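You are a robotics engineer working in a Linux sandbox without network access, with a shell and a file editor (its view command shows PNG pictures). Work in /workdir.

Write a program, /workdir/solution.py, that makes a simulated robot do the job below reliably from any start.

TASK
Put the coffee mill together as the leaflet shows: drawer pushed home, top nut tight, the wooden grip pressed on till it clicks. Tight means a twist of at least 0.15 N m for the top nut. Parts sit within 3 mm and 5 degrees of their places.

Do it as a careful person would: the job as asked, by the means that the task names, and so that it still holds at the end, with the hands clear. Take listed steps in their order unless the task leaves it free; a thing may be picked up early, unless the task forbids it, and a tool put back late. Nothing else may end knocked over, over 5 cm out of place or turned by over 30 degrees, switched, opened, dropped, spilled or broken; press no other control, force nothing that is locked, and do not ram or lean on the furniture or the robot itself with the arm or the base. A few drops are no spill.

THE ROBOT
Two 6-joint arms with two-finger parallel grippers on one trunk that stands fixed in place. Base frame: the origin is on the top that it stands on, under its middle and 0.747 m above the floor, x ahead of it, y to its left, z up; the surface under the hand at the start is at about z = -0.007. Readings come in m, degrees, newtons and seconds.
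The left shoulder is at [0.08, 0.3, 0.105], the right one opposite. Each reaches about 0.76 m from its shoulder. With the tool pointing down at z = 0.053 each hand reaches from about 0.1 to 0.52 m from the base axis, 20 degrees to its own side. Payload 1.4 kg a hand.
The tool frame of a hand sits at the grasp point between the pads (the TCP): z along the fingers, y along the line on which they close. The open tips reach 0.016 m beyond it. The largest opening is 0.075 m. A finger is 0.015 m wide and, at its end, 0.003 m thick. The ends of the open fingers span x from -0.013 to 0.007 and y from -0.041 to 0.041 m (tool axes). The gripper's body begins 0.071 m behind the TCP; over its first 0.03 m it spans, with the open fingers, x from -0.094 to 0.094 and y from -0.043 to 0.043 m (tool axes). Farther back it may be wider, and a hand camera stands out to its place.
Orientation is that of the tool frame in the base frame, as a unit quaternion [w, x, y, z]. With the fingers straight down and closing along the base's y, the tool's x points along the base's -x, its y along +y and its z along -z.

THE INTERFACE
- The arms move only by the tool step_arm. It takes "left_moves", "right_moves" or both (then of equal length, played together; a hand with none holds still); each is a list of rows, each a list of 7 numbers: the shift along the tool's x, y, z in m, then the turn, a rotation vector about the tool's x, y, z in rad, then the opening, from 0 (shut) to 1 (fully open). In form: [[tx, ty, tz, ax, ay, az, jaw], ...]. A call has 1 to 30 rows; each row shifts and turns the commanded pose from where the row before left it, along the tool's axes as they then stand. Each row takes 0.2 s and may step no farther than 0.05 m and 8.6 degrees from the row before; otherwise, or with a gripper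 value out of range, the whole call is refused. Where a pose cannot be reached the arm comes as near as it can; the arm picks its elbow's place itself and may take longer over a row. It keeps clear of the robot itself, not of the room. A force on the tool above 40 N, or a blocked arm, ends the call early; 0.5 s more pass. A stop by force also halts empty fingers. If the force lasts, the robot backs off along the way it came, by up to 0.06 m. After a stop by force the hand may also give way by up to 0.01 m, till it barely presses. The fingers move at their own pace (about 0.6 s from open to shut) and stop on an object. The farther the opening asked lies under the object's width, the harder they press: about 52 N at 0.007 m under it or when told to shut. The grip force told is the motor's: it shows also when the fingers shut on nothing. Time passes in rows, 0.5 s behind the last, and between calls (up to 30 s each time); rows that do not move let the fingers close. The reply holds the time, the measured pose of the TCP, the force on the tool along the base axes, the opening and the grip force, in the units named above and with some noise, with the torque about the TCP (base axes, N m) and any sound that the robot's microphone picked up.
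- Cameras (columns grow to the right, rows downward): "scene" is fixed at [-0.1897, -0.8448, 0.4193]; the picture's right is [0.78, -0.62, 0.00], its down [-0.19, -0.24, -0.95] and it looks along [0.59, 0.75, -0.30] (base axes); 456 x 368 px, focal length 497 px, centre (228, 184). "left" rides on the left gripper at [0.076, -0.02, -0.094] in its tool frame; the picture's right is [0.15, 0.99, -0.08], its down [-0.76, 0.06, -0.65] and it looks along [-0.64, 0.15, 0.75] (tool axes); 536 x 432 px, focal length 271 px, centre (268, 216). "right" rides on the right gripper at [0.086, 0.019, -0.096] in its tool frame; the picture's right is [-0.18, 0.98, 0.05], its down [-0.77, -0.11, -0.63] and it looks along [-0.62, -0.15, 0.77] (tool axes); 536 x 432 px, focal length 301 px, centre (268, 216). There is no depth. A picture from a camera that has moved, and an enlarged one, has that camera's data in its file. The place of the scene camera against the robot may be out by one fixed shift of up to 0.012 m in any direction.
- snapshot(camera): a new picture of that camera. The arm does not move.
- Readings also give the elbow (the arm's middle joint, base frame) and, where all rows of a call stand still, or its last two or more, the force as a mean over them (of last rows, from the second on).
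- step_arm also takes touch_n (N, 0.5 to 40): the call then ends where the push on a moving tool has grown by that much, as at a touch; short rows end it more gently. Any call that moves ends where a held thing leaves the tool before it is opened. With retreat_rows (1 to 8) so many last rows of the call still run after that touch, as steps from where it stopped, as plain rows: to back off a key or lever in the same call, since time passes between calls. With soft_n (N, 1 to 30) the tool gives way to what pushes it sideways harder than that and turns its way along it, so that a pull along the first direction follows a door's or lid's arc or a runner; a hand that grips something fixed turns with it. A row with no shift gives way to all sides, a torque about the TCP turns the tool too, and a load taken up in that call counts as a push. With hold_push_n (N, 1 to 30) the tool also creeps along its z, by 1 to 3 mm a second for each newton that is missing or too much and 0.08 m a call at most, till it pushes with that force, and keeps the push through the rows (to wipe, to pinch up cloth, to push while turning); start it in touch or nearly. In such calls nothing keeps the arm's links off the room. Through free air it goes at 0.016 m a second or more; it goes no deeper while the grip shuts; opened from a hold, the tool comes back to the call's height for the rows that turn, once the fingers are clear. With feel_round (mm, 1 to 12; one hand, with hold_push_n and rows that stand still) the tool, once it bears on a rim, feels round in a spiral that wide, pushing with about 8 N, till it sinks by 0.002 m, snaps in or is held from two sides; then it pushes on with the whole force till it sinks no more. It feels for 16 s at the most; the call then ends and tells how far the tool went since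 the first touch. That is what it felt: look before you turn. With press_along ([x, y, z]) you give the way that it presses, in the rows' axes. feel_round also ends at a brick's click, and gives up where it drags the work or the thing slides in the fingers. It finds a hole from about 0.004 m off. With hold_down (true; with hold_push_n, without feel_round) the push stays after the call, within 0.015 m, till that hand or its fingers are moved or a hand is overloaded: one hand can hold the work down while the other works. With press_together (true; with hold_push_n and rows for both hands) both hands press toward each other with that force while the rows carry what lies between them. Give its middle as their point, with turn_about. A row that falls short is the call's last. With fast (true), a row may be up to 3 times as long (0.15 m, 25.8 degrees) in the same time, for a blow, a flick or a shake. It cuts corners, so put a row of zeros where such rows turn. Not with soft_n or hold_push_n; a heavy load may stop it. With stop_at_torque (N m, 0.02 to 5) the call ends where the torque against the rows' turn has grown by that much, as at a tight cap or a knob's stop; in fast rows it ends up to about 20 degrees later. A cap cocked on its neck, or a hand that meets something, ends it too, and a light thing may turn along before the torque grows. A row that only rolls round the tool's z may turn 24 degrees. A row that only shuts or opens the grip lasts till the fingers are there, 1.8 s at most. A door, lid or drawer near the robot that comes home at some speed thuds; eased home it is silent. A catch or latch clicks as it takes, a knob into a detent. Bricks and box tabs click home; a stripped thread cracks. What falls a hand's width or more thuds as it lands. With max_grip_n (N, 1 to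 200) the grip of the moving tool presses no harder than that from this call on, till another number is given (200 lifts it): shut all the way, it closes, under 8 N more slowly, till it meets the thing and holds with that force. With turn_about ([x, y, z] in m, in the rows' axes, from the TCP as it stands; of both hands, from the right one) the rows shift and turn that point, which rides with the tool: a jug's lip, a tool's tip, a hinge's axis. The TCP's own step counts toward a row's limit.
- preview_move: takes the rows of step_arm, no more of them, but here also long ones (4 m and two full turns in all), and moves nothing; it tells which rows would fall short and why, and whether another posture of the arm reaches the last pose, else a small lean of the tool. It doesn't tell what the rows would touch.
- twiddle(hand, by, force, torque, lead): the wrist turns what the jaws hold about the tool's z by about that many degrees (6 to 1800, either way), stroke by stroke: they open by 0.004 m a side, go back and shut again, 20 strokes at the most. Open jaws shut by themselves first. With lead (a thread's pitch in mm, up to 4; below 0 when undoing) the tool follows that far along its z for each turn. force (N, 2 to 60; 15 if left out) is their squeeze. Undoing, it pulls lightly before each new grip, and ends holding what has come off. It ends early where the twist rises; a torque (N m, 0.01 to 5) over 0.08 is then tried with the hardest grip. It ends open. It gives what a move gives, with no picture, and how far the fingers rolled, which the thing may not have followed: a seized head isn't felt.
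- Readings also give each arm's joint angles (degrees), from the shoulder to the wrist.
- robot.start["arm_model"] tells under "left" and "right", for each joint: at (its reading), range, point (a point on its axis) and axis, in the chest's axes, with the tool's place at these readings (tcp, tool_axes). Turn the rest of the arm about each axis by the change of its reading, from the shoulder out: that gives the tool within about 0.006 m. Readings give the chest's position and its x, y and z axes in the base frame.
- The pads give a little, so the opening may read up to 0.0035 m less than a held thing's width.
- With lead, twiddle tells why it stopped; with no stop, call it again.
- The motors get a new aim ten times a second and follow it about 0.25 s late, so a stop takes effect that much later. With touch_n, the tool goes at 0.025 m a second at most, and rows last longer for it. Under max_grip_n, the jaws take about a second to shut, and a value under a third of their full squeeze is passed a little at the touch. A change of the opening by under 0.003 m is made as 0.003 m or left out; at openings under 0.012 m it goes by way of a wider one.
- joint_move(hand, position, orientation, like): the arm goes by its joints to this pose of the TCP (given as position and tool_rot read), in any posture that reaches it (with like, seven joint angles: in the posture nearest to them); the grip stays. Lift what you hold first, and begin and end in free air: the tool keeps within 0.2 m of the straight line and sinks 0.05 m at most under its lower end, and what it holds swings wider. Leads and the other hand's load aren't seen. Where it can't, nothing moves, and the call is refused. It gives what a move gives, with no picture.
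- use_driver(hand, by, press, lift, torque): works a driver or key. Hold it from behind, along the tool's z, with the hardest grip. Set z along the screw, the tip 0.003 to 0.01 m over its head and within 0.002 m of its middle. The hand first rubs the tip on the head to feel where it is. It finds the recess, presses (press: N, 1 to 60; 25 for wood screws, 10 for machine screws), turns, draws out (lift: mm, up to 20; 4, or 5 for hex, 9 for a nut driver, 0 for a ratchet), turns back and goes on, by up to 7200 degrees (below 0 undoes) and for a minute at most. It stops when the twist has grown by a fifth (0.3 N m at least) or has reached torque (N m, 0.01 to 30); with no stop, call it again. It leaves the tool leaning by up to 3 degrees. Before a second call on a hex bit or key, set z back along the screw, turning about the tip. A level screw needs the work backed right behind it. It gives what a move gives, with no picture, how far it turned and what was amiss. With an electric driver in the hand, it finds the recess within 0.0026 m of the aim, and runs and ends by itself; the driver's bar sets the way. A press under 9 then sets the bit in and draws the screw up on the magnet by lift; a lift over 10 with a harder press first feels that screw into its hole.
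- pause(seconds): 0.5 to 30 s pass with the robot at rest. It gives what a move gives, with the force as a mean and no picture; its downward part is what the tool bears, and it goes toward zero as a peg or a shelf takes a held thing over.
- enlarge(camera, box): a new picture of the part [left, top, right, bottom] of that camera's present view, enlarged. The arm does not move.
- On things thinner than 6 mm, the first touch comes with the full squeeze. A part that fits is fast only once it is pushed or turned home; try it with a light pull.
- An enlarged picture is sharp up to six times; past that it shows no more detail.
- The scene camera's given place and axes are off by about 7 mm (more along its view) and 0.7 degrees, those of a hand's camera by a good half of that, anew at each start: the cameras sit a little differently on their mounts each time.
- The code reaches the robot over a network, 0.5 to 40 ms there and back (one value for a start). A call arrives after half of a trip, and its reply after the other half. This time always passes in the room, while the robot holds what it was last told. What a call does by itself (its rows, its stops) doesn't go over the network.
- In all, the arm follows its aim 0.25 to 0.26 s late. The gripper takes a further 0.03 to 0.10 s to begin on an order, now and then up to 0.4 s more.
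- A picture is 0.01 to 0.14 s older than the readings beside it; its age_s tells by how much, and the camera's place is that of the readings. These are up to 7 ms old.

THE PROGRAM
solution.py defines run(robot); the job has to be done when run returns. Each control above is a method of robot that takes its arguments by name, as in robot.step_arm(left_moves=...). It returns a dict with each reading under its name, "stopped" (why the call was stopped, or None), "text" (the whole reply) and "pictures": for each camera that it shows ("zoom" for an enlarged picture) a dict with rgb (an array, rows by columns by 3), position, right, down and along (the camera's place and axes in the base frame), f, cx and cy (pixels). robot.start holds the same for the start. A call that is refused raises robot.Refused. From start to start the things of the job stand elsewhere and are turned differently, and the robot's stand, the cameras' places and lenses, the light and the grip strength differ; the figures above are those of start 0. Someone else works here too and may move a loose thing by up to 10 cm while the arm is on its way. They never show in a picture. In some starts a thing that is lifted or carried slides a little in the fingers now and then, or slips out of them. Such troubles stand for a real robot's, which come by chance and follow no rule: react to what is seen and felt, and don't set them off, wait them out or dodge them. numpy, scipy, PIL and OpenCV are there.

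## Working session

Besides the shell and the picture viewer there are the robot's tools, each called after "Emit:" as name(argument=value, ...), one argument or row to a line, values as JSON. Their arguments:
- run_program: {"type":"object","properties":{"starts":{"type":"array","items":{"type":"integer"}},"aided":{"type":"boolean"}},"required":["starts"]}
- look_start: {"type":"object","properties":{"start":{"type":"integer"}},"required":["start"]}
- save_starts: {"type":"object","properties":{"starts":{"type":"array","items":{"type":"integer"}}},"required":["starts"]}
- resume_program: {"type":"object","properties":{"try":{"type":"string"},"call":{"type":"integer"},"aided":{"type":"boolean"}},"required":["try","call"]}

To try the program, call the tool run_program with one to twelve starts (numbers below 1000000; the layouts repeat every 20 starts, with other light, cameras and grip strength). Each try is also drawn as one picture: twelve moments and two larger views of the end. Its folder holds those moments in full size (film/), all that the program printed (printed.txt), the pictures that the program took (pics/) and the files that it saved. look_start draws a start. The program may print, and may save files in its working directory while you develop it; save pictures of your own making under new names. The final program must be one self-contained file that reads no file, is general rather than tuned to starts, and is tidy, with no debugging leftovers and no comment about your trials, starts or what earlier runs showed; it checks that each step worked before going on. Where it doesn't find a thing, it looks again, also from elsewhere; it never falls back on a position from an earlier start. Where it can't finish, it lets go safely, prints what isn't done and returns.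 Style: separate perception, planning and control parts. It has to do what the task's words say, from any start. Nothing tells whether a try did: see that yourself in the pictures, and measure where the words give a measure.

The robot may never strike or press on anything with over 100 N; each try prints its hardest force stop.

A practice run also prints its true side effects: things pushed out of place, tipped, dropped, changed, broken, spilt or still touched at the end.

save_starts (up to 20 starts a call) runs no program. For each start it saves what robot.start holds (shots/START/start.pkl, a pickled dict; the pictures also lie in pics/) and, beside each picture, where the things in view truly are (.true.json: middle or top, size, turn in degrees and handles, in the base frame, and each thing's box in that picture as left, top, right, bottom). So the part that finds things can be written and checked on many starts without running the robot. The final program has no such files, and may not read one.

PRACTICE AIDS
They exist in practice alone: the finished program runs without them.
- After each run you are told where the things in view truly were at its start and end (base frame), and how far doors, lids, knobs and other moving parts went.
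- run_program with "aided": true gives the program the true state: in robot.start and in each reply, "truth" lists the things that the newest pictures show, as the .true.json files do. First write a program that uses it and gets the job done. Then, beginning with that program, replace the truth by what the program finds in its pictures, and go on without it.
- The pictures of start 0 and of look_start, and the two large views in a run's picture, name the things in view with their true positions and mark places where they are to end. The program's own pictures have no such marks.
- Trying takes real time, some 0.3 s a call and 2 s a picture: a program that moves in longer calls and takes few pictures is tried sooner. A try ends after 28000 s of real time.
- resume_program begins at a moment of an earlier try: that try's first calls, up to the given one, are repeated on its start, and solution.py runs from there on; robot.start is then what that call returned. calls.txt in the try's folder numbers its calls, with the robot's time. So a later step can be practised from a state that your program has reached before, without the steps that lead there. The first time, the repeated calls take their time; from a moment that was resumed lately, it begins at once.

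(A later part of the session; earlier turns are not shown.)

```bash
cd /workdir && ls && wc -l src/*.py
```

```text
build.py
dev
ev
lg
par
pics
py
runs
shots
sm
solution.py
src
st
start0
tmp
    24 src/00_head.py
   164 src/10_geometry.py
   191 src/20_solids.py
    47 src/21_shapes.py
    14 src/22_gripper.py
   231 src/30_calibration.py
   233 src/32_fit.py
   128 src/34_search.py
    88 src/36_room.py
   168 src/40_scene.py
   136 src/42_tracking.py
   238 src/48_grasps.py
   414 src/50_planning.py
   292 src/60_control.py
   284 src/64_handling.py
   357 src/70_job.py
  3009 total
```

```bash
cd /workdir && cat src/34_search.py src/36_room.py
```

```text
# ---------------------------------------------------------------------------
# Perception: searching the table
#
# All pictures are projected onto level planes. An edge that truly lies in such
# a plane falls on the same place from everywhere, so it stands out in their mean.
# ---------------------------------------------------------------------------

CELL, LAYER = 2.5 * MM, 4 * MM
WORK_AREA = np.array([[-0.1, -0.75], [0.75, 0.75]])


def ground_cells(area, cell):
    return np.stack(np.meshgrid(*(np.arange(low, high, cell) for low, high in area.T), 0, indexing="ij"), -1)[:, :, 0]


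def edges_from_above(view, reach=1.5, size=401):
    """A picture's edges as a camera that looks straight down would see them.

    Per pixel: the edge's merit times the cosine and the sine of twice its angle, and a weight that is in both.
    """
    if "from above" not in view.cache:
        slopes = np.linspace(-reach, reach, size)
        rays = np.stack(np.meshgrid(slopes, slopes, -1, indexing="ij"), -1)[:, :, 0]
        pixels, _ = view.project(view.pose[:3, 3] + rays)
        xx, xy, yy = sample(gradients(view), pixels).transpose(2, 0, 1)
        u, v = (np.gradient(pixels, axis=0) + 1j * np.gradient(pixels, axis=1)).transpose(2, 0, 1)
        strength = np.maximum(np.sqrt(np.hypot(xx - yy, 2 * xy)) - 1.5, 0)
        weight = (sample(view.open_area(), pixels) == 255) / (rays ** 2).sum(-1)
        edge = np.exp(1j * np.angle(xx * u * u + 2 * xy * u * v + yy * v * v)) * strength / (strength + 3) * weight
        view.cache["from above"] = np.dstack([edge.real, edge.imag, weight]).astype(np.float32)
    return view.cache["from above"], (size - 1) / (2 * reach)


class EdgeVolume:
    """The level edges over an area of the table, layer by layer."""

    def __init__(self, views, area):
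        self.views, self.cells, self.layers = views, ground_cells(area, CELL), {}

    def projected(self, view, height):
        edges, focal = edges_from_above(view)
        focal /= max(view.pose[2, 3] - height, 0.02)
        warp = np.c_[np.eye(2) * CELL * focal, (self.cells[0, 0] - view.pose[:3, 3])[1::-1] * focal + len(edges) // 2]
        return cv2.warpAffine(edges, warp, self.cells.shape[1::-1], flags=cv2.INTER_LINEAR | cv2.WARP_INVERSE_MAP)

    def layer(self, index):
        if index not in self.layers:
            total = sum(self.projected(view, index * LAYER) for view in self.views)
            self.layers[index] = cv2.GaussianBlur(total[..., :2] / (total[..., 2:] + 0.3), (0, 0), 0.6)
        return self.layers[index]

    def busy_spots(self, body, is_free, count=4):
        """The free spots around which all pictures show edges of any kind, as they would if the body lay there."""
        height, total, weights = body.middle()[2], 0, 0.5
        for view in self.views:
            cosine, sine, weight = self.projected(view, height).transpose(2, 0, 1)
            edges, weight = (cv2.GaussianBlur(a, (0, 0), 0.6 * height / CELL) for a in (np.hypot(cosine, sine), weight))
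            total, weights = total + weight * np.log1p(edges / (0.02 * weight + 1e-6)), weights + weight
        cells = self.cells.reshape(-1, 3)
        scores = (total / weights).ravel()
        scores[scores > 0.5 * scores.max()] *= is_free(cells[scores > 0.5 * scores.max()] + height * UP)
        return cells[peaks(scores, cells, height, count, 0.5 * (total / weights).max())]

    def candidates(self, body, yaws, count=14):
        """The likeliest poses for a body that rests on the face on which it rests now."""
        middle = body.middle() * [1, 1, 0]
        points, tangents = level_edges(body)
        border = int(norm((points - middle)[:, :2], axis=1).max() / CELL) + 2
        heights, which = np.unique(np.round(points[:, 2] / LAYER).astype(int), return_inverse=True)
        volume = np.pad([self.layer(k).view(np.complex64)[..., 0] for k in heights], [(0, 0)] + [(border, border)] * 2)
        width = volume.shape[2]
        inner = np.arange(volume[0].size).reshape(-1, width)[border:-border, border:-border].ravel()
        best, best_yaw = np.zeros(len(inner)), np.zeros(len(inner))
        for yaw in yaws:
            steps = np.round(apply(turn(2, yaw), points - middle)[:, :2] / CELL).astype(int)
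            offsets = which * volume[0].size + steps @ [width, 1]
            factors = np.exp(-2j * (heading(tangents) + yaw + np.pi / 2)).astype(np.complex64)
            live, score = inner, np.zeros(len(inner), np.float32)
            for summed, (offset, factor) in enumerate(zip(offsets, factors), 1):
                score += (volume.take(live + offset) * factor).real
                if summed in (12, 40):
                    live, score = live[score > 0.07 * summed], score[score > 0.07 * summed]
            at = np.searchsorted(inner, live)
            best_yaw[at[score > best[at]]] = yaw
            best[at] = np.maximum(best[at], score)
        cells = self.cells.reshape(-1, 3)
        return [shift(cells[k]) @ turn(2, best_yaw[k]) @ shift(-middle) @ body.pose
                for k in peaks(best, cells, border * CELL, count, 0.55 * best.max())]


def peaks(scores, places, spacing, count, least):
    """The indices of the highest scores at places that lie apart."""
    chosen, scores = [], np.array(scores, float)
    while len(chosen) < count and scores.max(initial=0) > least:
        chosen.append(scores.argmax())
        scores[norm(places - places[chosen[-1]], axis=1) < spacing] = 0
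    return chosen


def level_edges(body, count=160):
    """Points and tangents on a body's level edges, drawn by how well they show from above."""
    edges = moved_edges(body.pose, body.shape.edges * np.r_[[body.scale] * 3, [1] * 11])
    edges = edges[np.abs(edges[:, 5]) < 0.35]
    points = edges[:, :3] + (edges[:, 13:] + 0.3 * MM) * unit(edges[:, 6:9] + edges[:, 9:12])
    weights = np.zeros(len(edges))
    for sight in apply(turn(2, np.arange(8) * np.pi / 4 + 0.1), [0.3, 0, 0.7]):
        first, second = edges[:, 6:9] @ sight > 0, edges[:, 9:12] @ sight > 0
        shows = (first != second) + 0.4 * (first & second & (edges[:, 12] > 0) & (edges[:, 13] == 0))
        weights += shows * ~body.hides(points, body.pose[:3, 3] + sight)
    pick = np.searchsorted(np.cumsum(weights) / weights.sum(), (np.arange(count) + 0.5) / count)
    pick = np.random.default_rng(0).permutation(pick)
    return points[pick], edges[pick, 3:6]


def nearest_views(views, point, count=10):
    showing = [view for view in views if sample(view.open_area(), view.project([[point]])[0])[0, 0] == 255]
    return sorted(showing, key=lambda view: norm(view.pose[:3, 3] - point))[:count]


def tint(body, views):
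    """A body's brightness, redness and yellowness against the table around it, as log ratios."""
    middle = body.middle()
    inner = middle + 0.6 * (body.skin() - middle)
    around = middle * [1, 1, 0] + apply(turn(2, ALL_ROUND), [norm(body.corners()[0] - middle) + 15 * MM, 0, 0])
    colours = [[np.median(sample(view.rgb, view.project(points[None])[0])[0], axis=0) + 5.0
                for points in (inner, around)] for view in views]
    red, green, blue = np.median([np.log(own / table) for own, table in colours], axis=0)
    return np.array([green, red - green, green - blue])
# ---------------------------------------------------------------------------
# Perception: everything but the mill's parts
# ---------------------------------------------------------------------------

def disc(radius):
    steps = np.arange(-int(radius), int(radius) + 1)
    return np.hypot(*np.meshgrid(steps, steps)) <= radius


def boards(points):
    """Points that fill each flat, upright thing on which many of the given points lie."""
    points = points[points[:, 2] > 0.05]
    labels = connected_components(cdist(points, points) < 0.06, directed=False)[1]
    filled = [np.zeros((0, 3))]
    for label in np.flatnonzero(np.bincount(labels) >= 25):
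        group = points[labels == label]
        for tolerance in (30 * MM, 12 * MM, 6 * MM):
            middle = group.mean(0)
            normal = np.linalg.svd(group - middle, full_matrices=False)[2][2]
            off = np.abs((group - middle) @ normal)
            group = group[off <= max(tolerance, np.median(off))]
        if np.median(off) < 3 * MM and abs(normal[2]) < 0.8:
            level = unit(np.cross(normal, UP))
            axes = np.array([level, np.cross(level, normal)])
            flat = (group - middle) @ axes.T
            area = np.array([flat.min(0) - [0.02, 0.08], flat.max(0) + 0.02])
            filled.append(middle + ground_cells(area, 4 * MM)[..., :2].reshape(-1, 2) @ axes)
    return np.vstack(filled)


class Room:
    """Where the table is bare, and how high things may stand elsewhere."""
    CELL = 5 * MM

    def __init__(self, views, points, parts):
        self.cells = ground_cells(WORK_AREA, self.CELL)
        strengths = []
        for view in views:
            mask, pixels = view.open_area(), view.project(self.cells)[0]
            for body in parts:
                view.blank(mask, body.skin(), 4)
            steep = norm(self.cells - view.pose[:3, 3], axis=-1) < 2.6 * view.pose[2, 3]
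            strength = np.sqrt(sample(gradients(view), pixels)[..., ::2].sum(-1))
            strengths.append(np.where(steep & (sample(mask, pixels) == 255), strength, np.inf))
        rank = (0.35 * np.isfinite(strengths).sum(0, keepdims=True)).astype(int)
        self.busy = np.take_along_axis(np.sort(strengths, axis=0), rank, 0)[0] > 4
        self.table = np.zeros_like(self.busy)
        points = points[np.min([body.distance(points) for body in parts], axis=0) > 20 * MM]
        self.points = np.vstack([points[(cdist(points, points) < 0.04).sum(1) > 3], boards(points)])
        self.admit(parts)

    def admit(self, parts):
        """Takes the ground under some parts for bare table, and works out the maps."""
        for body in parts:
            self.table |= self.footprint(body.skin())
        from_parts = ndimage.distance_transform_edt(~self.table) * self.CELL
        busy = self.busy & (from_parts > 14 * MM)
        solid = ndimage.binary_opening(ndimage.binary_closing(busy, disc(2.5)), disc(2.3))
        busy &= solid | (from_parts > 35 * MM)  # thin streaks beside a part are its shadow
        labels = ndimage.label(busy, np.ones((3, 3)))[0]
        busy &= np.bincount(labels.ravel())[labels] > 8
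        labels = ndimage.label(~(busy | ndimage.binary_closing(busy, disc(2.5))) | self.table)[0]
        bare = np.isin(labels, labels[self.table])
        inside = ndimage.distance_transform_edt(~bare) * self.CELL
        self.heights = np.where(bare, 0, np.clip(1.4 * (inside - 15 * MM), 20 * MM, 0.25))
        rows, columns, _ = self.index(self.points).round().astype(int)
        within = (rows >= 0) & (rows < bare.shape[0]) & (columns >= 0) & (columns < bare.shape[1])
        np.maximum.at(self.heights, (rows[within], columns[within]), self.points[within, 2])
        feet = [base[:3, 3] + [0, 0.1 * SIDES[side], 0] for side, base in ARM_BASES.items()]
        surely_table = self.footprint(np.vstack([self.cells[self.table], feet]))
        self.space = np.minimum(ndimage.distance_transform_edt(self.heights < 8 * MM),
                                16 - ndimage.distance_transform_edt(~surely_table) + ndimage.distance_transform_edt(surely_table)) * self.CELL
        free = np.arange(0, 0.45, self.CELL) >= self.heights[..., None] - 2 * MM
        self.field = (ndimage.distance_transform_edt(free) * self.CELL).astype(np.float32) - 2 * MM

    def index(self, points):
        return np.moveaxis((points - self.cells[0, 0]) / self.CELL, -1, 0)

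    def footprint(self, points):
        hull = cv2.convexHull(self.index(points)[1::-1].T.round().astype(np.int32))
        return cv2.fillConvexPoly(np.zeros(self.busy.shape, np.uint8), hull, 1) > 0

    def distance(self, points):
        return ndimage.map_coordinates(self.field, self.index(points), order=1, mode="nearest")

    def bare(self, spots):
        """How far the table is bare all round each spot."""
        return ndimage.map_coordinates(self.space, self.index(spots)[:2], order=1)
```

```bash
cd /workdir && cat src/40_scene.py
```

```text
# ---------------------------------------------------------------------------
# Perception: the scene
# ---------------------------------------------------------------------------

@dataclass
class Looks:
    """How a part shows in the pictures."""
    support: float  # the share of its edges that the pictures have to confirm
    period: int = 1  # the turn (degrees) after which its outline is much the same
    twins: int = 1  # how many turns are easily taken for each other
    tint: tuple = None


LOOKS = {  # in the order in which they are looked for
    "mill": Looks(0.38, 90, 4),
    "hopper": Looks(0.33),
    "lid": Looks(0.48),
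    "drawer": Looks(0.42, 360, 2),
    "crank": Looks(0.42, 360, 2, (-1.35, -0.04, -0.12)),
    "collar": Looks(0.42, tint=(-0.35, 0.15, 0.7)),
    "holder": Looks(0.55, 90, tint=(-0.3, 0.13, 0.16)),
    "grip": Looks(0.55, 360, 2, (-0.4, 0.26, 0.36)),
    "nut": Looks(0.45, tint=(-0.25, 0.17, 0.72)),
    "ring": Looks(0.34, 180, tint=(-1.05, 0, 0)),
    "shaft": Looks(0.4, 360)}
RESTS = {name: [0] for name in LOOKS} | {  # how far (degrees) each part may lie tipped, the likeliest first
    "grip": [77, 0], "shaft": [95], "nut": [0, 90, 180], "collar": [0, 90], "ring": [0, 90, 180], "hopper": [0, 80]}
LEANS = {name: [18, 36, 58] for name in LOOKS} | {  # and how far when it has fallen against something
    "drawer": [17, -17, 34, -34], "crank": [15, -15, 30, -30], "shaft": [79, 111, 62, 128], "grip": [100]}
TINT_SPREAD = np.array([0.35, 0.08, 0.16])
SHAFT_IN_HOLDER = 6.3 * MM


def settled(body):
    """The body's pose, raised or lowered till it rests on the table."""
    edges = body.shape.edges
    return lifted(body.pose, -(apply(body.pose, edges[:, :3] * body.scale)[:, 2] - edges[:, 13] * body.scale).min())


def lying(body):
    return abs(body.pose[2, 2]) < 0.8


def yaw_on(mill, pose):
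    return heading((inverse(mill.pose) @ pose)[..., :3, 0])


def doorway(x, y, z):
    return (np.abs(x) < 31) & (y < -43) & (z > 14) & (z < 50)


class Scene:
    """Where the parts are, in a frame whose z = 0 is the table."""

    def __init__(self):
        self.parts = {}
        self.room = None
        self.stack = []  # the mill and the parts that are on it
        self.lost = set()  # the names of the parts that aren't where they were last seen
        self.fallen = set()  # and of those that may not rest flat on the table

    def name_of(self, body):
        return next(name for name, part in self.parts.items() if part is body)

    def group(self, name):
        """A part, and those that go wherever it goes."""
        if name == "mill" and self.stack:
            return self.stack
        if name in ("holder", "shaft") and "shaft" in self.parts:
            holder, shaft = self.parts["holder"], self.parts["shaft"]
            if holder.distance(shaft.point([(0, 0, 5)]))[0] < -8 * MM:
                return [holder, shaft] if name == "holder" else [shaft, holder]
        return [self.parts[name]] if name in self.parts else []

    def put(self, name, found):
        """Takes note of where a part has been found."""
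        motion = found.pose @ inverse(self.parts.setdefault(name, found).pose)
        for body in self.group(name)[:1 if name == "shaft" else None]:
            body.pose = motion @ body.pose
        self.lost.discard(name)
        if name == "mill" and not self.stack:
            self.stack.append(found)
        if name == "holder" and "shaft" not in self.parts:
            self.put("shaft", Body(SHAPES["shaft"], lifted(found.pose, SHAFT_IN_HOLDER), found.scale))

    def lose(self, name):
        self.lost.add(self.name_of(self.group(name)[-1]) if name == "shaft" else name)
        self.fallen |= self.lost - {"mill", "holder"}
        if self.parts[name] in self.stack[1:]:
            self.stack.remove(self.parts[name])
        return Trouble(f"the {name} isn't where it was")

    def search_lost(self, volume):
        """Looks for the lost parts on the table; returns the names of those that it finds."""
        names = []
        for name in LOOKS:
            if name in self.lost and (found := self.search(name, volume)):
                self.put(name, found)
                names.append(name)
        return names

    def search(self, name, volume):
        """The best match for a part that lies on the table, or None."""
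        looks = LOOKS[name]
        best, best_score = None, looks.support
        leans = itertools.product(LEANS[name] * (name in self.fallen), (0, 1) if name in ("drawer", "crank") else (0,))
        for tip, axis in [*itertools.product(RESTS[name], (0,)), *leans]:
            if best_score > looks.support + 0.2 * (name in self.parts or name == "grip"):
                break
            model = Body(SHAPES[name], turn(axis, tip * DEG), self.parts["mill"].scale if "mill" in self.parts else 1.0)
            model.pose = settled(model)
            step = 3 * MM / norm(model.corners()[0] - model.middle())
            for pose in volume.candidates(model, np.arange(0, (360 if tip % 180 else looks.period) * DEG, step)):
                for body, score in self.matches(name, model.at(pose), volume.views):
                    score -= 0.03 * (tip != RESTS[name][0])
                    if score > best_score:
                        best, best_score = body, score
        dbg("search", name, best_score, None if best is None else np.r_[best.middle() / MM, lean(best.pose) / DEG])  #DBG
        return best

    def matches(self, name, guess, views):
        """Fits a part from a guess at its pose, in each of the turns that look alike; yields it with its score."""
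        looks, group, middle = LOOKS[name], self.group(name), guess.middle()
        others = [body for other, body in self.parts.items() if body not in group and other not in self.lost]
        views = nearest_views(views, middle, 20 if name == "mill" else 9)
        fallen = name in self.fallen
        if len(views) < 2 or any(other.distance(guess.skin()).min() < -(1.5 + 5 * fallen) * MM
                                 or norm(other.middle() - middle) < 12 * MM for other in others):
            return
        odd = norm((tint(guess, views) - looks.tint) / TINT_SPREAD) if looks.tint else 0
        twins = 2 if lying(guess) else looks.twins
        for yaw in np.arange(twins if odd < 7 else 0) * 2 * np.pi / twins:
            body = guess.at(about(middle, turn(2, yaw)) @ guess.pose)
            bodies = [body] + [rider.at(body.pose @ inverse(group[0].pose) @ rider.pose) for rider in group[1:]]
            freedom = Freedom(bodies, spread(3, 2, 4 * fallen, 5 * (lying(guess) or looks.period > 1)), middle)
            try:
                fit = Fit(bodies, views, [freedom], others, 0.015 * ("mill" not in self.parts)).run()
            except Trouble:
                continue
            score = fit.support(body if name == "holder" else None) - 0.06 * max(odd - 2, 0)
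            if name == "mill" and len(bodies) > 1:
                score -= 0.1 * abs(wrap(yaw_on(group[0], body.pose)))
            elif name == "mill":
                confirmed, visible = fit.tally(where=doorway)
                score += 0.3 * (confirmed - 0.35 * visible) / (visible + 40)
            dbg("candidate", name, middle / MM, lean(body.pose) / DEG, fit.support(), score, level=3)  #DBG
            yield body, score

    def level(self, views, calibrations):
        """Fits the table's plane and the parts' common scale, and makes that plane z = 0."""
        bodies = [body for name, body in self.parts.items() if name != "shaft"]
        height = np.median([(body.pose - settled(body))[2, 3] for body in bodies])
        table = Body(None, shift([0.3, 0, height]))
        for body in bodies:
            body.pose = lifted(settled(body), height)
        freedoms = [Freedom([table, *bodies], spread(0, 2, 0.4, 0))] + [Freedom([b], spread(1.5, 0, 0, 1.5)) for b in bodies]
        for _ in range(2):
            Fit(bodies, views, freedoms, scale_spread=0.015).run(search=False)
        change = shift([0.3, 0, 0]) @ inverse(table.pose)
        for thing in (*bodies, *views):
            thing.pose = change @ thing.pose
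        if "shaft" in self.parts:
            holder, shaft = self.parts["holder"], self.parts["shaft"]
            shaft.pose, shaft.scale = lifted(holder.pose, SHAFT_IN_HOLDER), holder.scale
        for calibration in calibrations:
            calibration.told_base = change @ calibration.told_base
        dbg("level", to_twist(table.pose)[2:] / [MM, DEG, DEG, DEG], "scale %.4f" % bodies[0].scale)  #DBG
        return change
```

```bash
cd /workdir && cat src/64_handling.py
```

```text
# ---------------------------------------------------------------------------
# Control: looking for parts, taking them and letting them go
# ---------------------------------------------------------------------------

SURVEY = np.array([
    [0, 0, 80, 75, 0, 0], [40, -25, 100, 80, 15, 80], [35, -25, 110, 80, -50, 100], [5, -10, 105, 75, -40, 105],
    [5, -30, 115, 75, -60, 100], [-50, -20, 65, 80, -30, 105], [-65, -20, 110, 75, -60, 75], [-25, -10, 95, 45, 0, 0],
    [60, -15, 95, 75, 10, -65], [50, -20, 75, 80, -5, -105], [45, -35, 110, 75, -5, -110], [55, -30, 105, 80, 20, -90],
    [40, -10, 95, 75, 40, -95], [50, 15, 70, 75, 45, -105], [40, -5, 45, 75, 60, -105], [-5, 10, 75, 80, 50, -100],
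    [-5, -15, 90, 80, 60, -100], [-20, -35, 110, 75, 50, -100], [-25, -25, 100, 80, 15, -105],
    [15, -35, 120, 80, 30, -105], [50, -35, 125, 65, 60, -90], [45, 0, 100, 40, 50, -100]]) * DEG
PARKED = np.array([5, -25, 90, 78, 0, 0]) * DEG


def mirrored(arm, q):
    """The left arm's joint angles, or their mirror image for the right arm."""
    sign = SIDES[arm.side]
    return q * [sign, 1, 1, 1, sign, sign]


class Handler:
    """Moves the arms about the scene, and keeps the scene up to date."""

    def __init__(self, robot):
        self.rig, self.scene = Rig(robot), Scene()
        self.arms, self.parts = self.rig.arms, self.scene.parts
        self.planner = Planner(self.scene, self.arms)
        self.doubted = set()  # the parts that a glance has missed during this step, rightly or not

    def free_arms(self):
        return [arm for arm in self.arms if arm.load is None]

    def held_parts(self):
        return [self.scene.name_of(arm.load) for arm in self.arms if arm.load is not None]

    def loose_parts(self):
        """The parts that rest on the table by themselves."""
        return [name for name, body in self.parts.items() if body not in self.scene.stack
                and name not in self.held_parts() and body.skin()[:, 2].min() < 4 * MM]

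    # Getting about

    def leave(self, arm):
        """Backs an arm out into free air. Empty fingers then shut as it sets off, unless something is between them."""
        self.rig.withdraw(arm)
        if arm.load is None and nearest(self.parts.values(), finger_balls(arm, arm.q, 0)) > 2 * MM:
            arm.opening = 0

    def go(self, arm, q, opening=0):
        """Takes an arm to a posture, and there opens its empty fingers; the other arm makes way if it has to."""
        self.leave(arm)
        other = self.planner.other(arm)
        if apart(cover(arm, q, opening), cover(other, other.q, other.gap)) < 8 * MM:
            self.park(other)
        try:
            route = self.planner.route(arm, q)
        except Trouble:
            self.park(other)
            route = self.planner.route(arm, q, 8 * MM)
        self.rig.travel({arm: route})
        if arm.load is None and opening != arm.opening:
            self.rig.set_gap(arm, opening)

    def park(self, arm):
        self.leave(arm)
        self.rig.travel({arm: self.planner.route(arm, mirrored(arm, PARKED))})

    def enter(self, arm, way, opening=0):
        """Takes an arm to the beginning of a way in, which it will also leave by."""
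        self.go(arm, arm.joints_at(way[0]), opening)
        arm.way = way

    def watch(self, arm, tools, points, elevation=25 * DEG):
        """Takes the other arm clear of this arm's way through some tool poses, to see the points from another side."""
        helper, q = self.planner.other(arm), arm.joints_at(tools)
        swept = cover(arm, np.vstack([np.linspace(q[0], q[1], 6), q[2:]]), FULL_GAP)
        own = unit((tools[-1] @ arm.calibration.mount)[:3, 3] - tools[-1, :3, 3])
        blockers = [*self.scene.stack, *gripper_bodies(tools[-1], 0.03)]
        self.go(helper, self.planner.viewpoint(helper, points, 0.27, elevation, lambda ways: -4 * (ways @ own) ** 2,
                                               blockers, swept))

    # Looking

    def survey(self):
        """Looks the table over with both hands' cameras, calibrates the arms, and finds the parts and all else."""
        rig, scene = self.rig, self.scene
        views = [rig.look(arm) for arm in self.arms]
        rig.travel({arm: [arm.joints_at(lifted(arm.tool, 0.035) @ turn(1, -4 * DEG))] for arm in self.arms})
        for count, q in enumerate(SURVEY):
            for arm in self.arms:
                arm.opening = FULL_GAP * (count < 2)
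            rig.travel({arm: [mirrored(arm, q)] for arm in self.arms})
            views += [rig.look(arm) for arm in self.arms]
        points = calibrate(views)
        scene.lost = set(LOOKS)
        scene.search_lost(EdgeVolume(views, WORK_AREA))
        if len(scene.parts) < 3:
            raise Trouble("the mill's parts aren't on the table")
        points = apply(scene.level(views, [arm.calibration for arm in self.arms]), points)
        scene.room = Room(views, points, list(self.parts.values()))

    def find_lost(self):
        """Looks for the lost parts: where they may have dropped in, around where they were, and all over the table."""
        scene = self.scene
        for look in (self.look_in_seat, self.look_around, self.look_everywhere):
            for name in LOOKS:
                if name in scene.lost and (name in self.parts or look == self.look_everywhere):
                    look(name)
        scene.room.admit(self.parts.values())

    def look_in_seat(self, name):
        body = self.parts[name]
        for seat in seats_for(name, self.parts):
            last_seen, body.pose = body.pose, seat
            if refit_fallen(self.scene, name, self.close_up(all_round(body), 0.24, 35 * DEG)):
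                self.scene.lost.discard(name)
                self.scene.stack += [body] * in_place(name, self.parts)
                return
            body.pose = last_seen

    def look_around(self, name):
        spot, views = self.parts[name].middle() * [1, 1, 0.3], []
        for arm in self.arms:
            self.park(arm)
        for arm in self.free_arms():
            for way in apply(turn(2, heading(arm.shoulder - spot) + np.array([-1.4, 0, 1.4])), [1, 0, 0]):
                self.go(arm, self.planner.viewpoint(arm, [spot], 0.33, 55 * DEG, lambda ways: 5 * ways @ way, floor=0.16))
                views.append(self.rig.look(arm))
            self.park(arm)
        self.pick_out(EdgeVolume(views, spot[:2] + [[-0.2], [0.2]]))

    def look_everywhere(self, name):
        self.pick_out(self.overview())
        if name in self.scene.lost:
            raise Trouble(f"can't find the {name}")

    def review(self):
        """Looks whether the loose parts are still where they were, and notes where those are that have gone."""
        scene, volume = self.scene, self.overview()
        for name in self.loose_parts():
            before = [(thing, thing.pose) for thing in (*self.parts.values(), *volume.views)]
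            views = nearest_views(volume.views, self.parts[name].middle(), 6)
            if len(views) > 1 and not refit_standing(scene, name, views):
                scene.lose(name)
            restore(before)
        self.pick_out(volume)
        scene.lost.clear()

    def overview(self):
        views = []
        for arm in self.free_arms():
            postures = mirrored(arm, SURVEY)
            for q in postures[self.planner.clearance(arm, postures, 0) > 25 * MM]:
                self.go(arm, q)
                views.append(self.rig.look(arm))
            self.park(arm)
        return EdgeVolume(views, WORK_AREA)

    def pick_out(self, volume):
        """Searches some pictures for the lost parts, and takes a closer look at each find."""
        dbg_mark(self, volume)  #DBG
        for name in self.scene.search_lost(volume):
            views = self.close_up(self.parts[name].corners(1.5), 0.3, 50 * DEG, floor=0.16)
            dbg_mark(self, views)  #DBG
            if not refit_tumbled(self.scene, name, views):
                self.scene.lose(name)

    def close_up(self, points, distance, elevation, floor=0.06):
        for arm in self.free_arms():
            self.go(arm, self.planner.viewpoint(arm, points, distance, elevation, None, self.scene.stack, floor=floor))
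        return self.views(self.free_arms()[0], points)

    def views(self, arm, points):
        """Close pictures of some points from this arm's camera, and from the other one if it sees them."""
        other = self.planner.other(arm)
        views = [self.rig.look(a, points) for a in (arm, other) if a is arm or self.rig.sees(a, points)]
        for view, onlooker in zip(views, (other, arm)):
            view.others = gripper_bodies(onlooker.tool, onlooker.gap)
        return views

    def glance(self):
        """Looks whether the loose parts that are in plain view are still where they were."""
        for arm in self.arms:
            view, other = self.rig.look(arm), self.planner.other(arm)
            view.others = gripper_bodies(other.tool, other.gap)
            for name in sorted(set(self.loose_parts()) - self.doubted):
                sight_line = as_balls(np.linspace(view.pose[:3, 3], self.parts[name].middle(), 20))
                if apart(sight_line, arm_balls(other, other.q)) > 0 and is_gone(self.scene, name, view):
                    self.doubted.add(name)
                    raise self.scene.lose(name)

    def confirm(self, arm, name):
        """Checks that a part on the table is still where it was, and refines its pose."""
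        body = self.parts[name]
        before = body.skin()
        if not refit_standing(self.scene, name, self.views(arm, np.vstack([b.corners() for b in self.scene.group(name)]))):
            raise self.scene.lose(name)
        if norm(body.skin() - before, axis=1).max() > 8 * MM:
            raise Trouble(f"the {name} has shifted")

    def sight(self, arm, focus=()):
        """Refines how the held part sits in the hand and, with points to focus on there, where the mill is."""
        name = self.scene.name_of(arm.load)
        views = self.views(arm, np.vstack([arm.load.corners(), *focus]))
        seen = refit_held(self.scene, name, apply(arm.tool, PAD), views, len(focus) > 0)
        arm.hold = inverse(arm.tool) @ arm.load.pose
        if not seen:
            raise Trouble(f"the {name} doesn't show in the hand as it should")

    # Taking and letting go

    def take(self, name, transfer):
        rig, arm, body = self.rig, transfer.arm, self.parts[name]
        dbg("take", name, arm.side, transfer.cost, arm.joints_at(np.concatenate([[body.pose], transfer.stations[[0, -1]]]) @ transfer.grasp).ravel() / DEG)  #DBG
        tool = body.pose @ transfer.grasp
        height = hover_height(body, tool)
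        self.enter(arm, lifted(tool, np.array([height, 0])), opening_for(transfer.width))
        self.confirm(arm, name)
        self.glance()
        tool = lifted(body.pose @ transfer.grasp, height - 5 * MM)
        rig.trim(arm, tool, apply(tool, PAD), spread(2, 4, 2, 2))
        rig.slide(arm, lifted(body.pose @ transfer.grasp, 3 * MM))
        self.confirm(arm, name)
        self.close_on(arm, name, body.pose @ transfer.grasp, transfer.width)
        arm.weight = WEIGHTS.get(name, 0.0)
        rig.withdraw(arm)
        self.sight(arm)

    def close_on(self, arm, name, tool, width):
        pad = apply(tool, PAD)
        self.rig.trim(arm, tool, pad, spread(1.2, 1.2, 1, 1))
        self.rig.set_gap(arm, 0)
        dbg("gap", arm.gap / MM, width / MM)  #DBG
        if not max(width - 4.5 * MM, 1 * MM) < arm.gap < width + 3 * MM:
            raise Trouble(f"the fingers missed the {name}")
        arm.load, arm.hold = self.parts[name], inverse(arm.tool) @ self.parts[name].pose
        arm.hold[1, 3] -= apply(inverse(arm.tool), pad)[1]

    def fetch(self, name, transfer, focus, elevation=25 * DEG):
        """Brings a part to the first station of its transfer, while the other camera watches some points."""
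        arm, body = transfer.arm, self.parts[name]
        self.watch(arm, np.concatenate([[body.pose], transfer.stations]) @ transfer.grasp, focus, elevation)
        if self.rig.sees(self.planner.other(arm), self.parts["mill"].corners()) and arm.load is not self.parts["mill"]:
            self.confirm(self.planner.other(arm), "mill")
        if arm.load is None:
            self.take(name, transfer)
        self.enter(arm, transfer.stations @ inverse(arm.hold))

    def bring(self, arm, pose, point, tolerance, tries=12, on_arc=False):
        """Trims the held part to a pose; the tolerance holds at a point (mm) of the part."""
        return self.rig.trim(arm, pose @ inverse(arm.hold), arm.load.at(pose).point(point), tolerance, tries, on_arc)

    def release(self, arm):
        arm.weight = 0.0
        self.rig.relax(arm)
        arm.unload()
        self.rig.set_gap(arm, opening_for(arm.gap - 4 * MM))

    def carry(self, name, transfer):
        """Moves a part to another place on the table."""
        arm, body, place = transfer.arm, self.parts[name], transfer.stations[-1]
        self.fetch(name, transfer, body.at(place).corners(), 40 * DEG)
        with contextlib.suppress(Trouble):
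            self.sight(arm)
        self.rig.slide(arm, lifted(place, 9 * MM) @ inverse(arm.hold))
        self.bring(arm, lifted(place, 7 * MM), (0, 0, 0), spread(3, 3, 1.5, 2))
        self.rig.slide(arm, lifted(place, -3 * MM) @ inverse(arm.hold), 3 * MM)
        self.release(arm)
        body.pose = settled(body.at(aligned(body.pose, place[:3, 2])))
        if not lying(body):
            self.scene.fallen.discard(name)
        self.rig.withdraw(arm)
        self.confirm(arm, name)

    def recover(self):
        """Brings the arms back into free air after something went wrong, and notes what they have lost."""
        for arm in self.arms:
            self.rig.relax(arm)
            if arm.load is not None and arm.gap < 1 * MM:
                self.scene.lose(self.scene.name_of(arm.load))
                arm.unload()
            if arm.load is None and arm.gap > arm.opening + 2 * MM:
                self.release(arm)
            self.rig.withdraw(arm)
```

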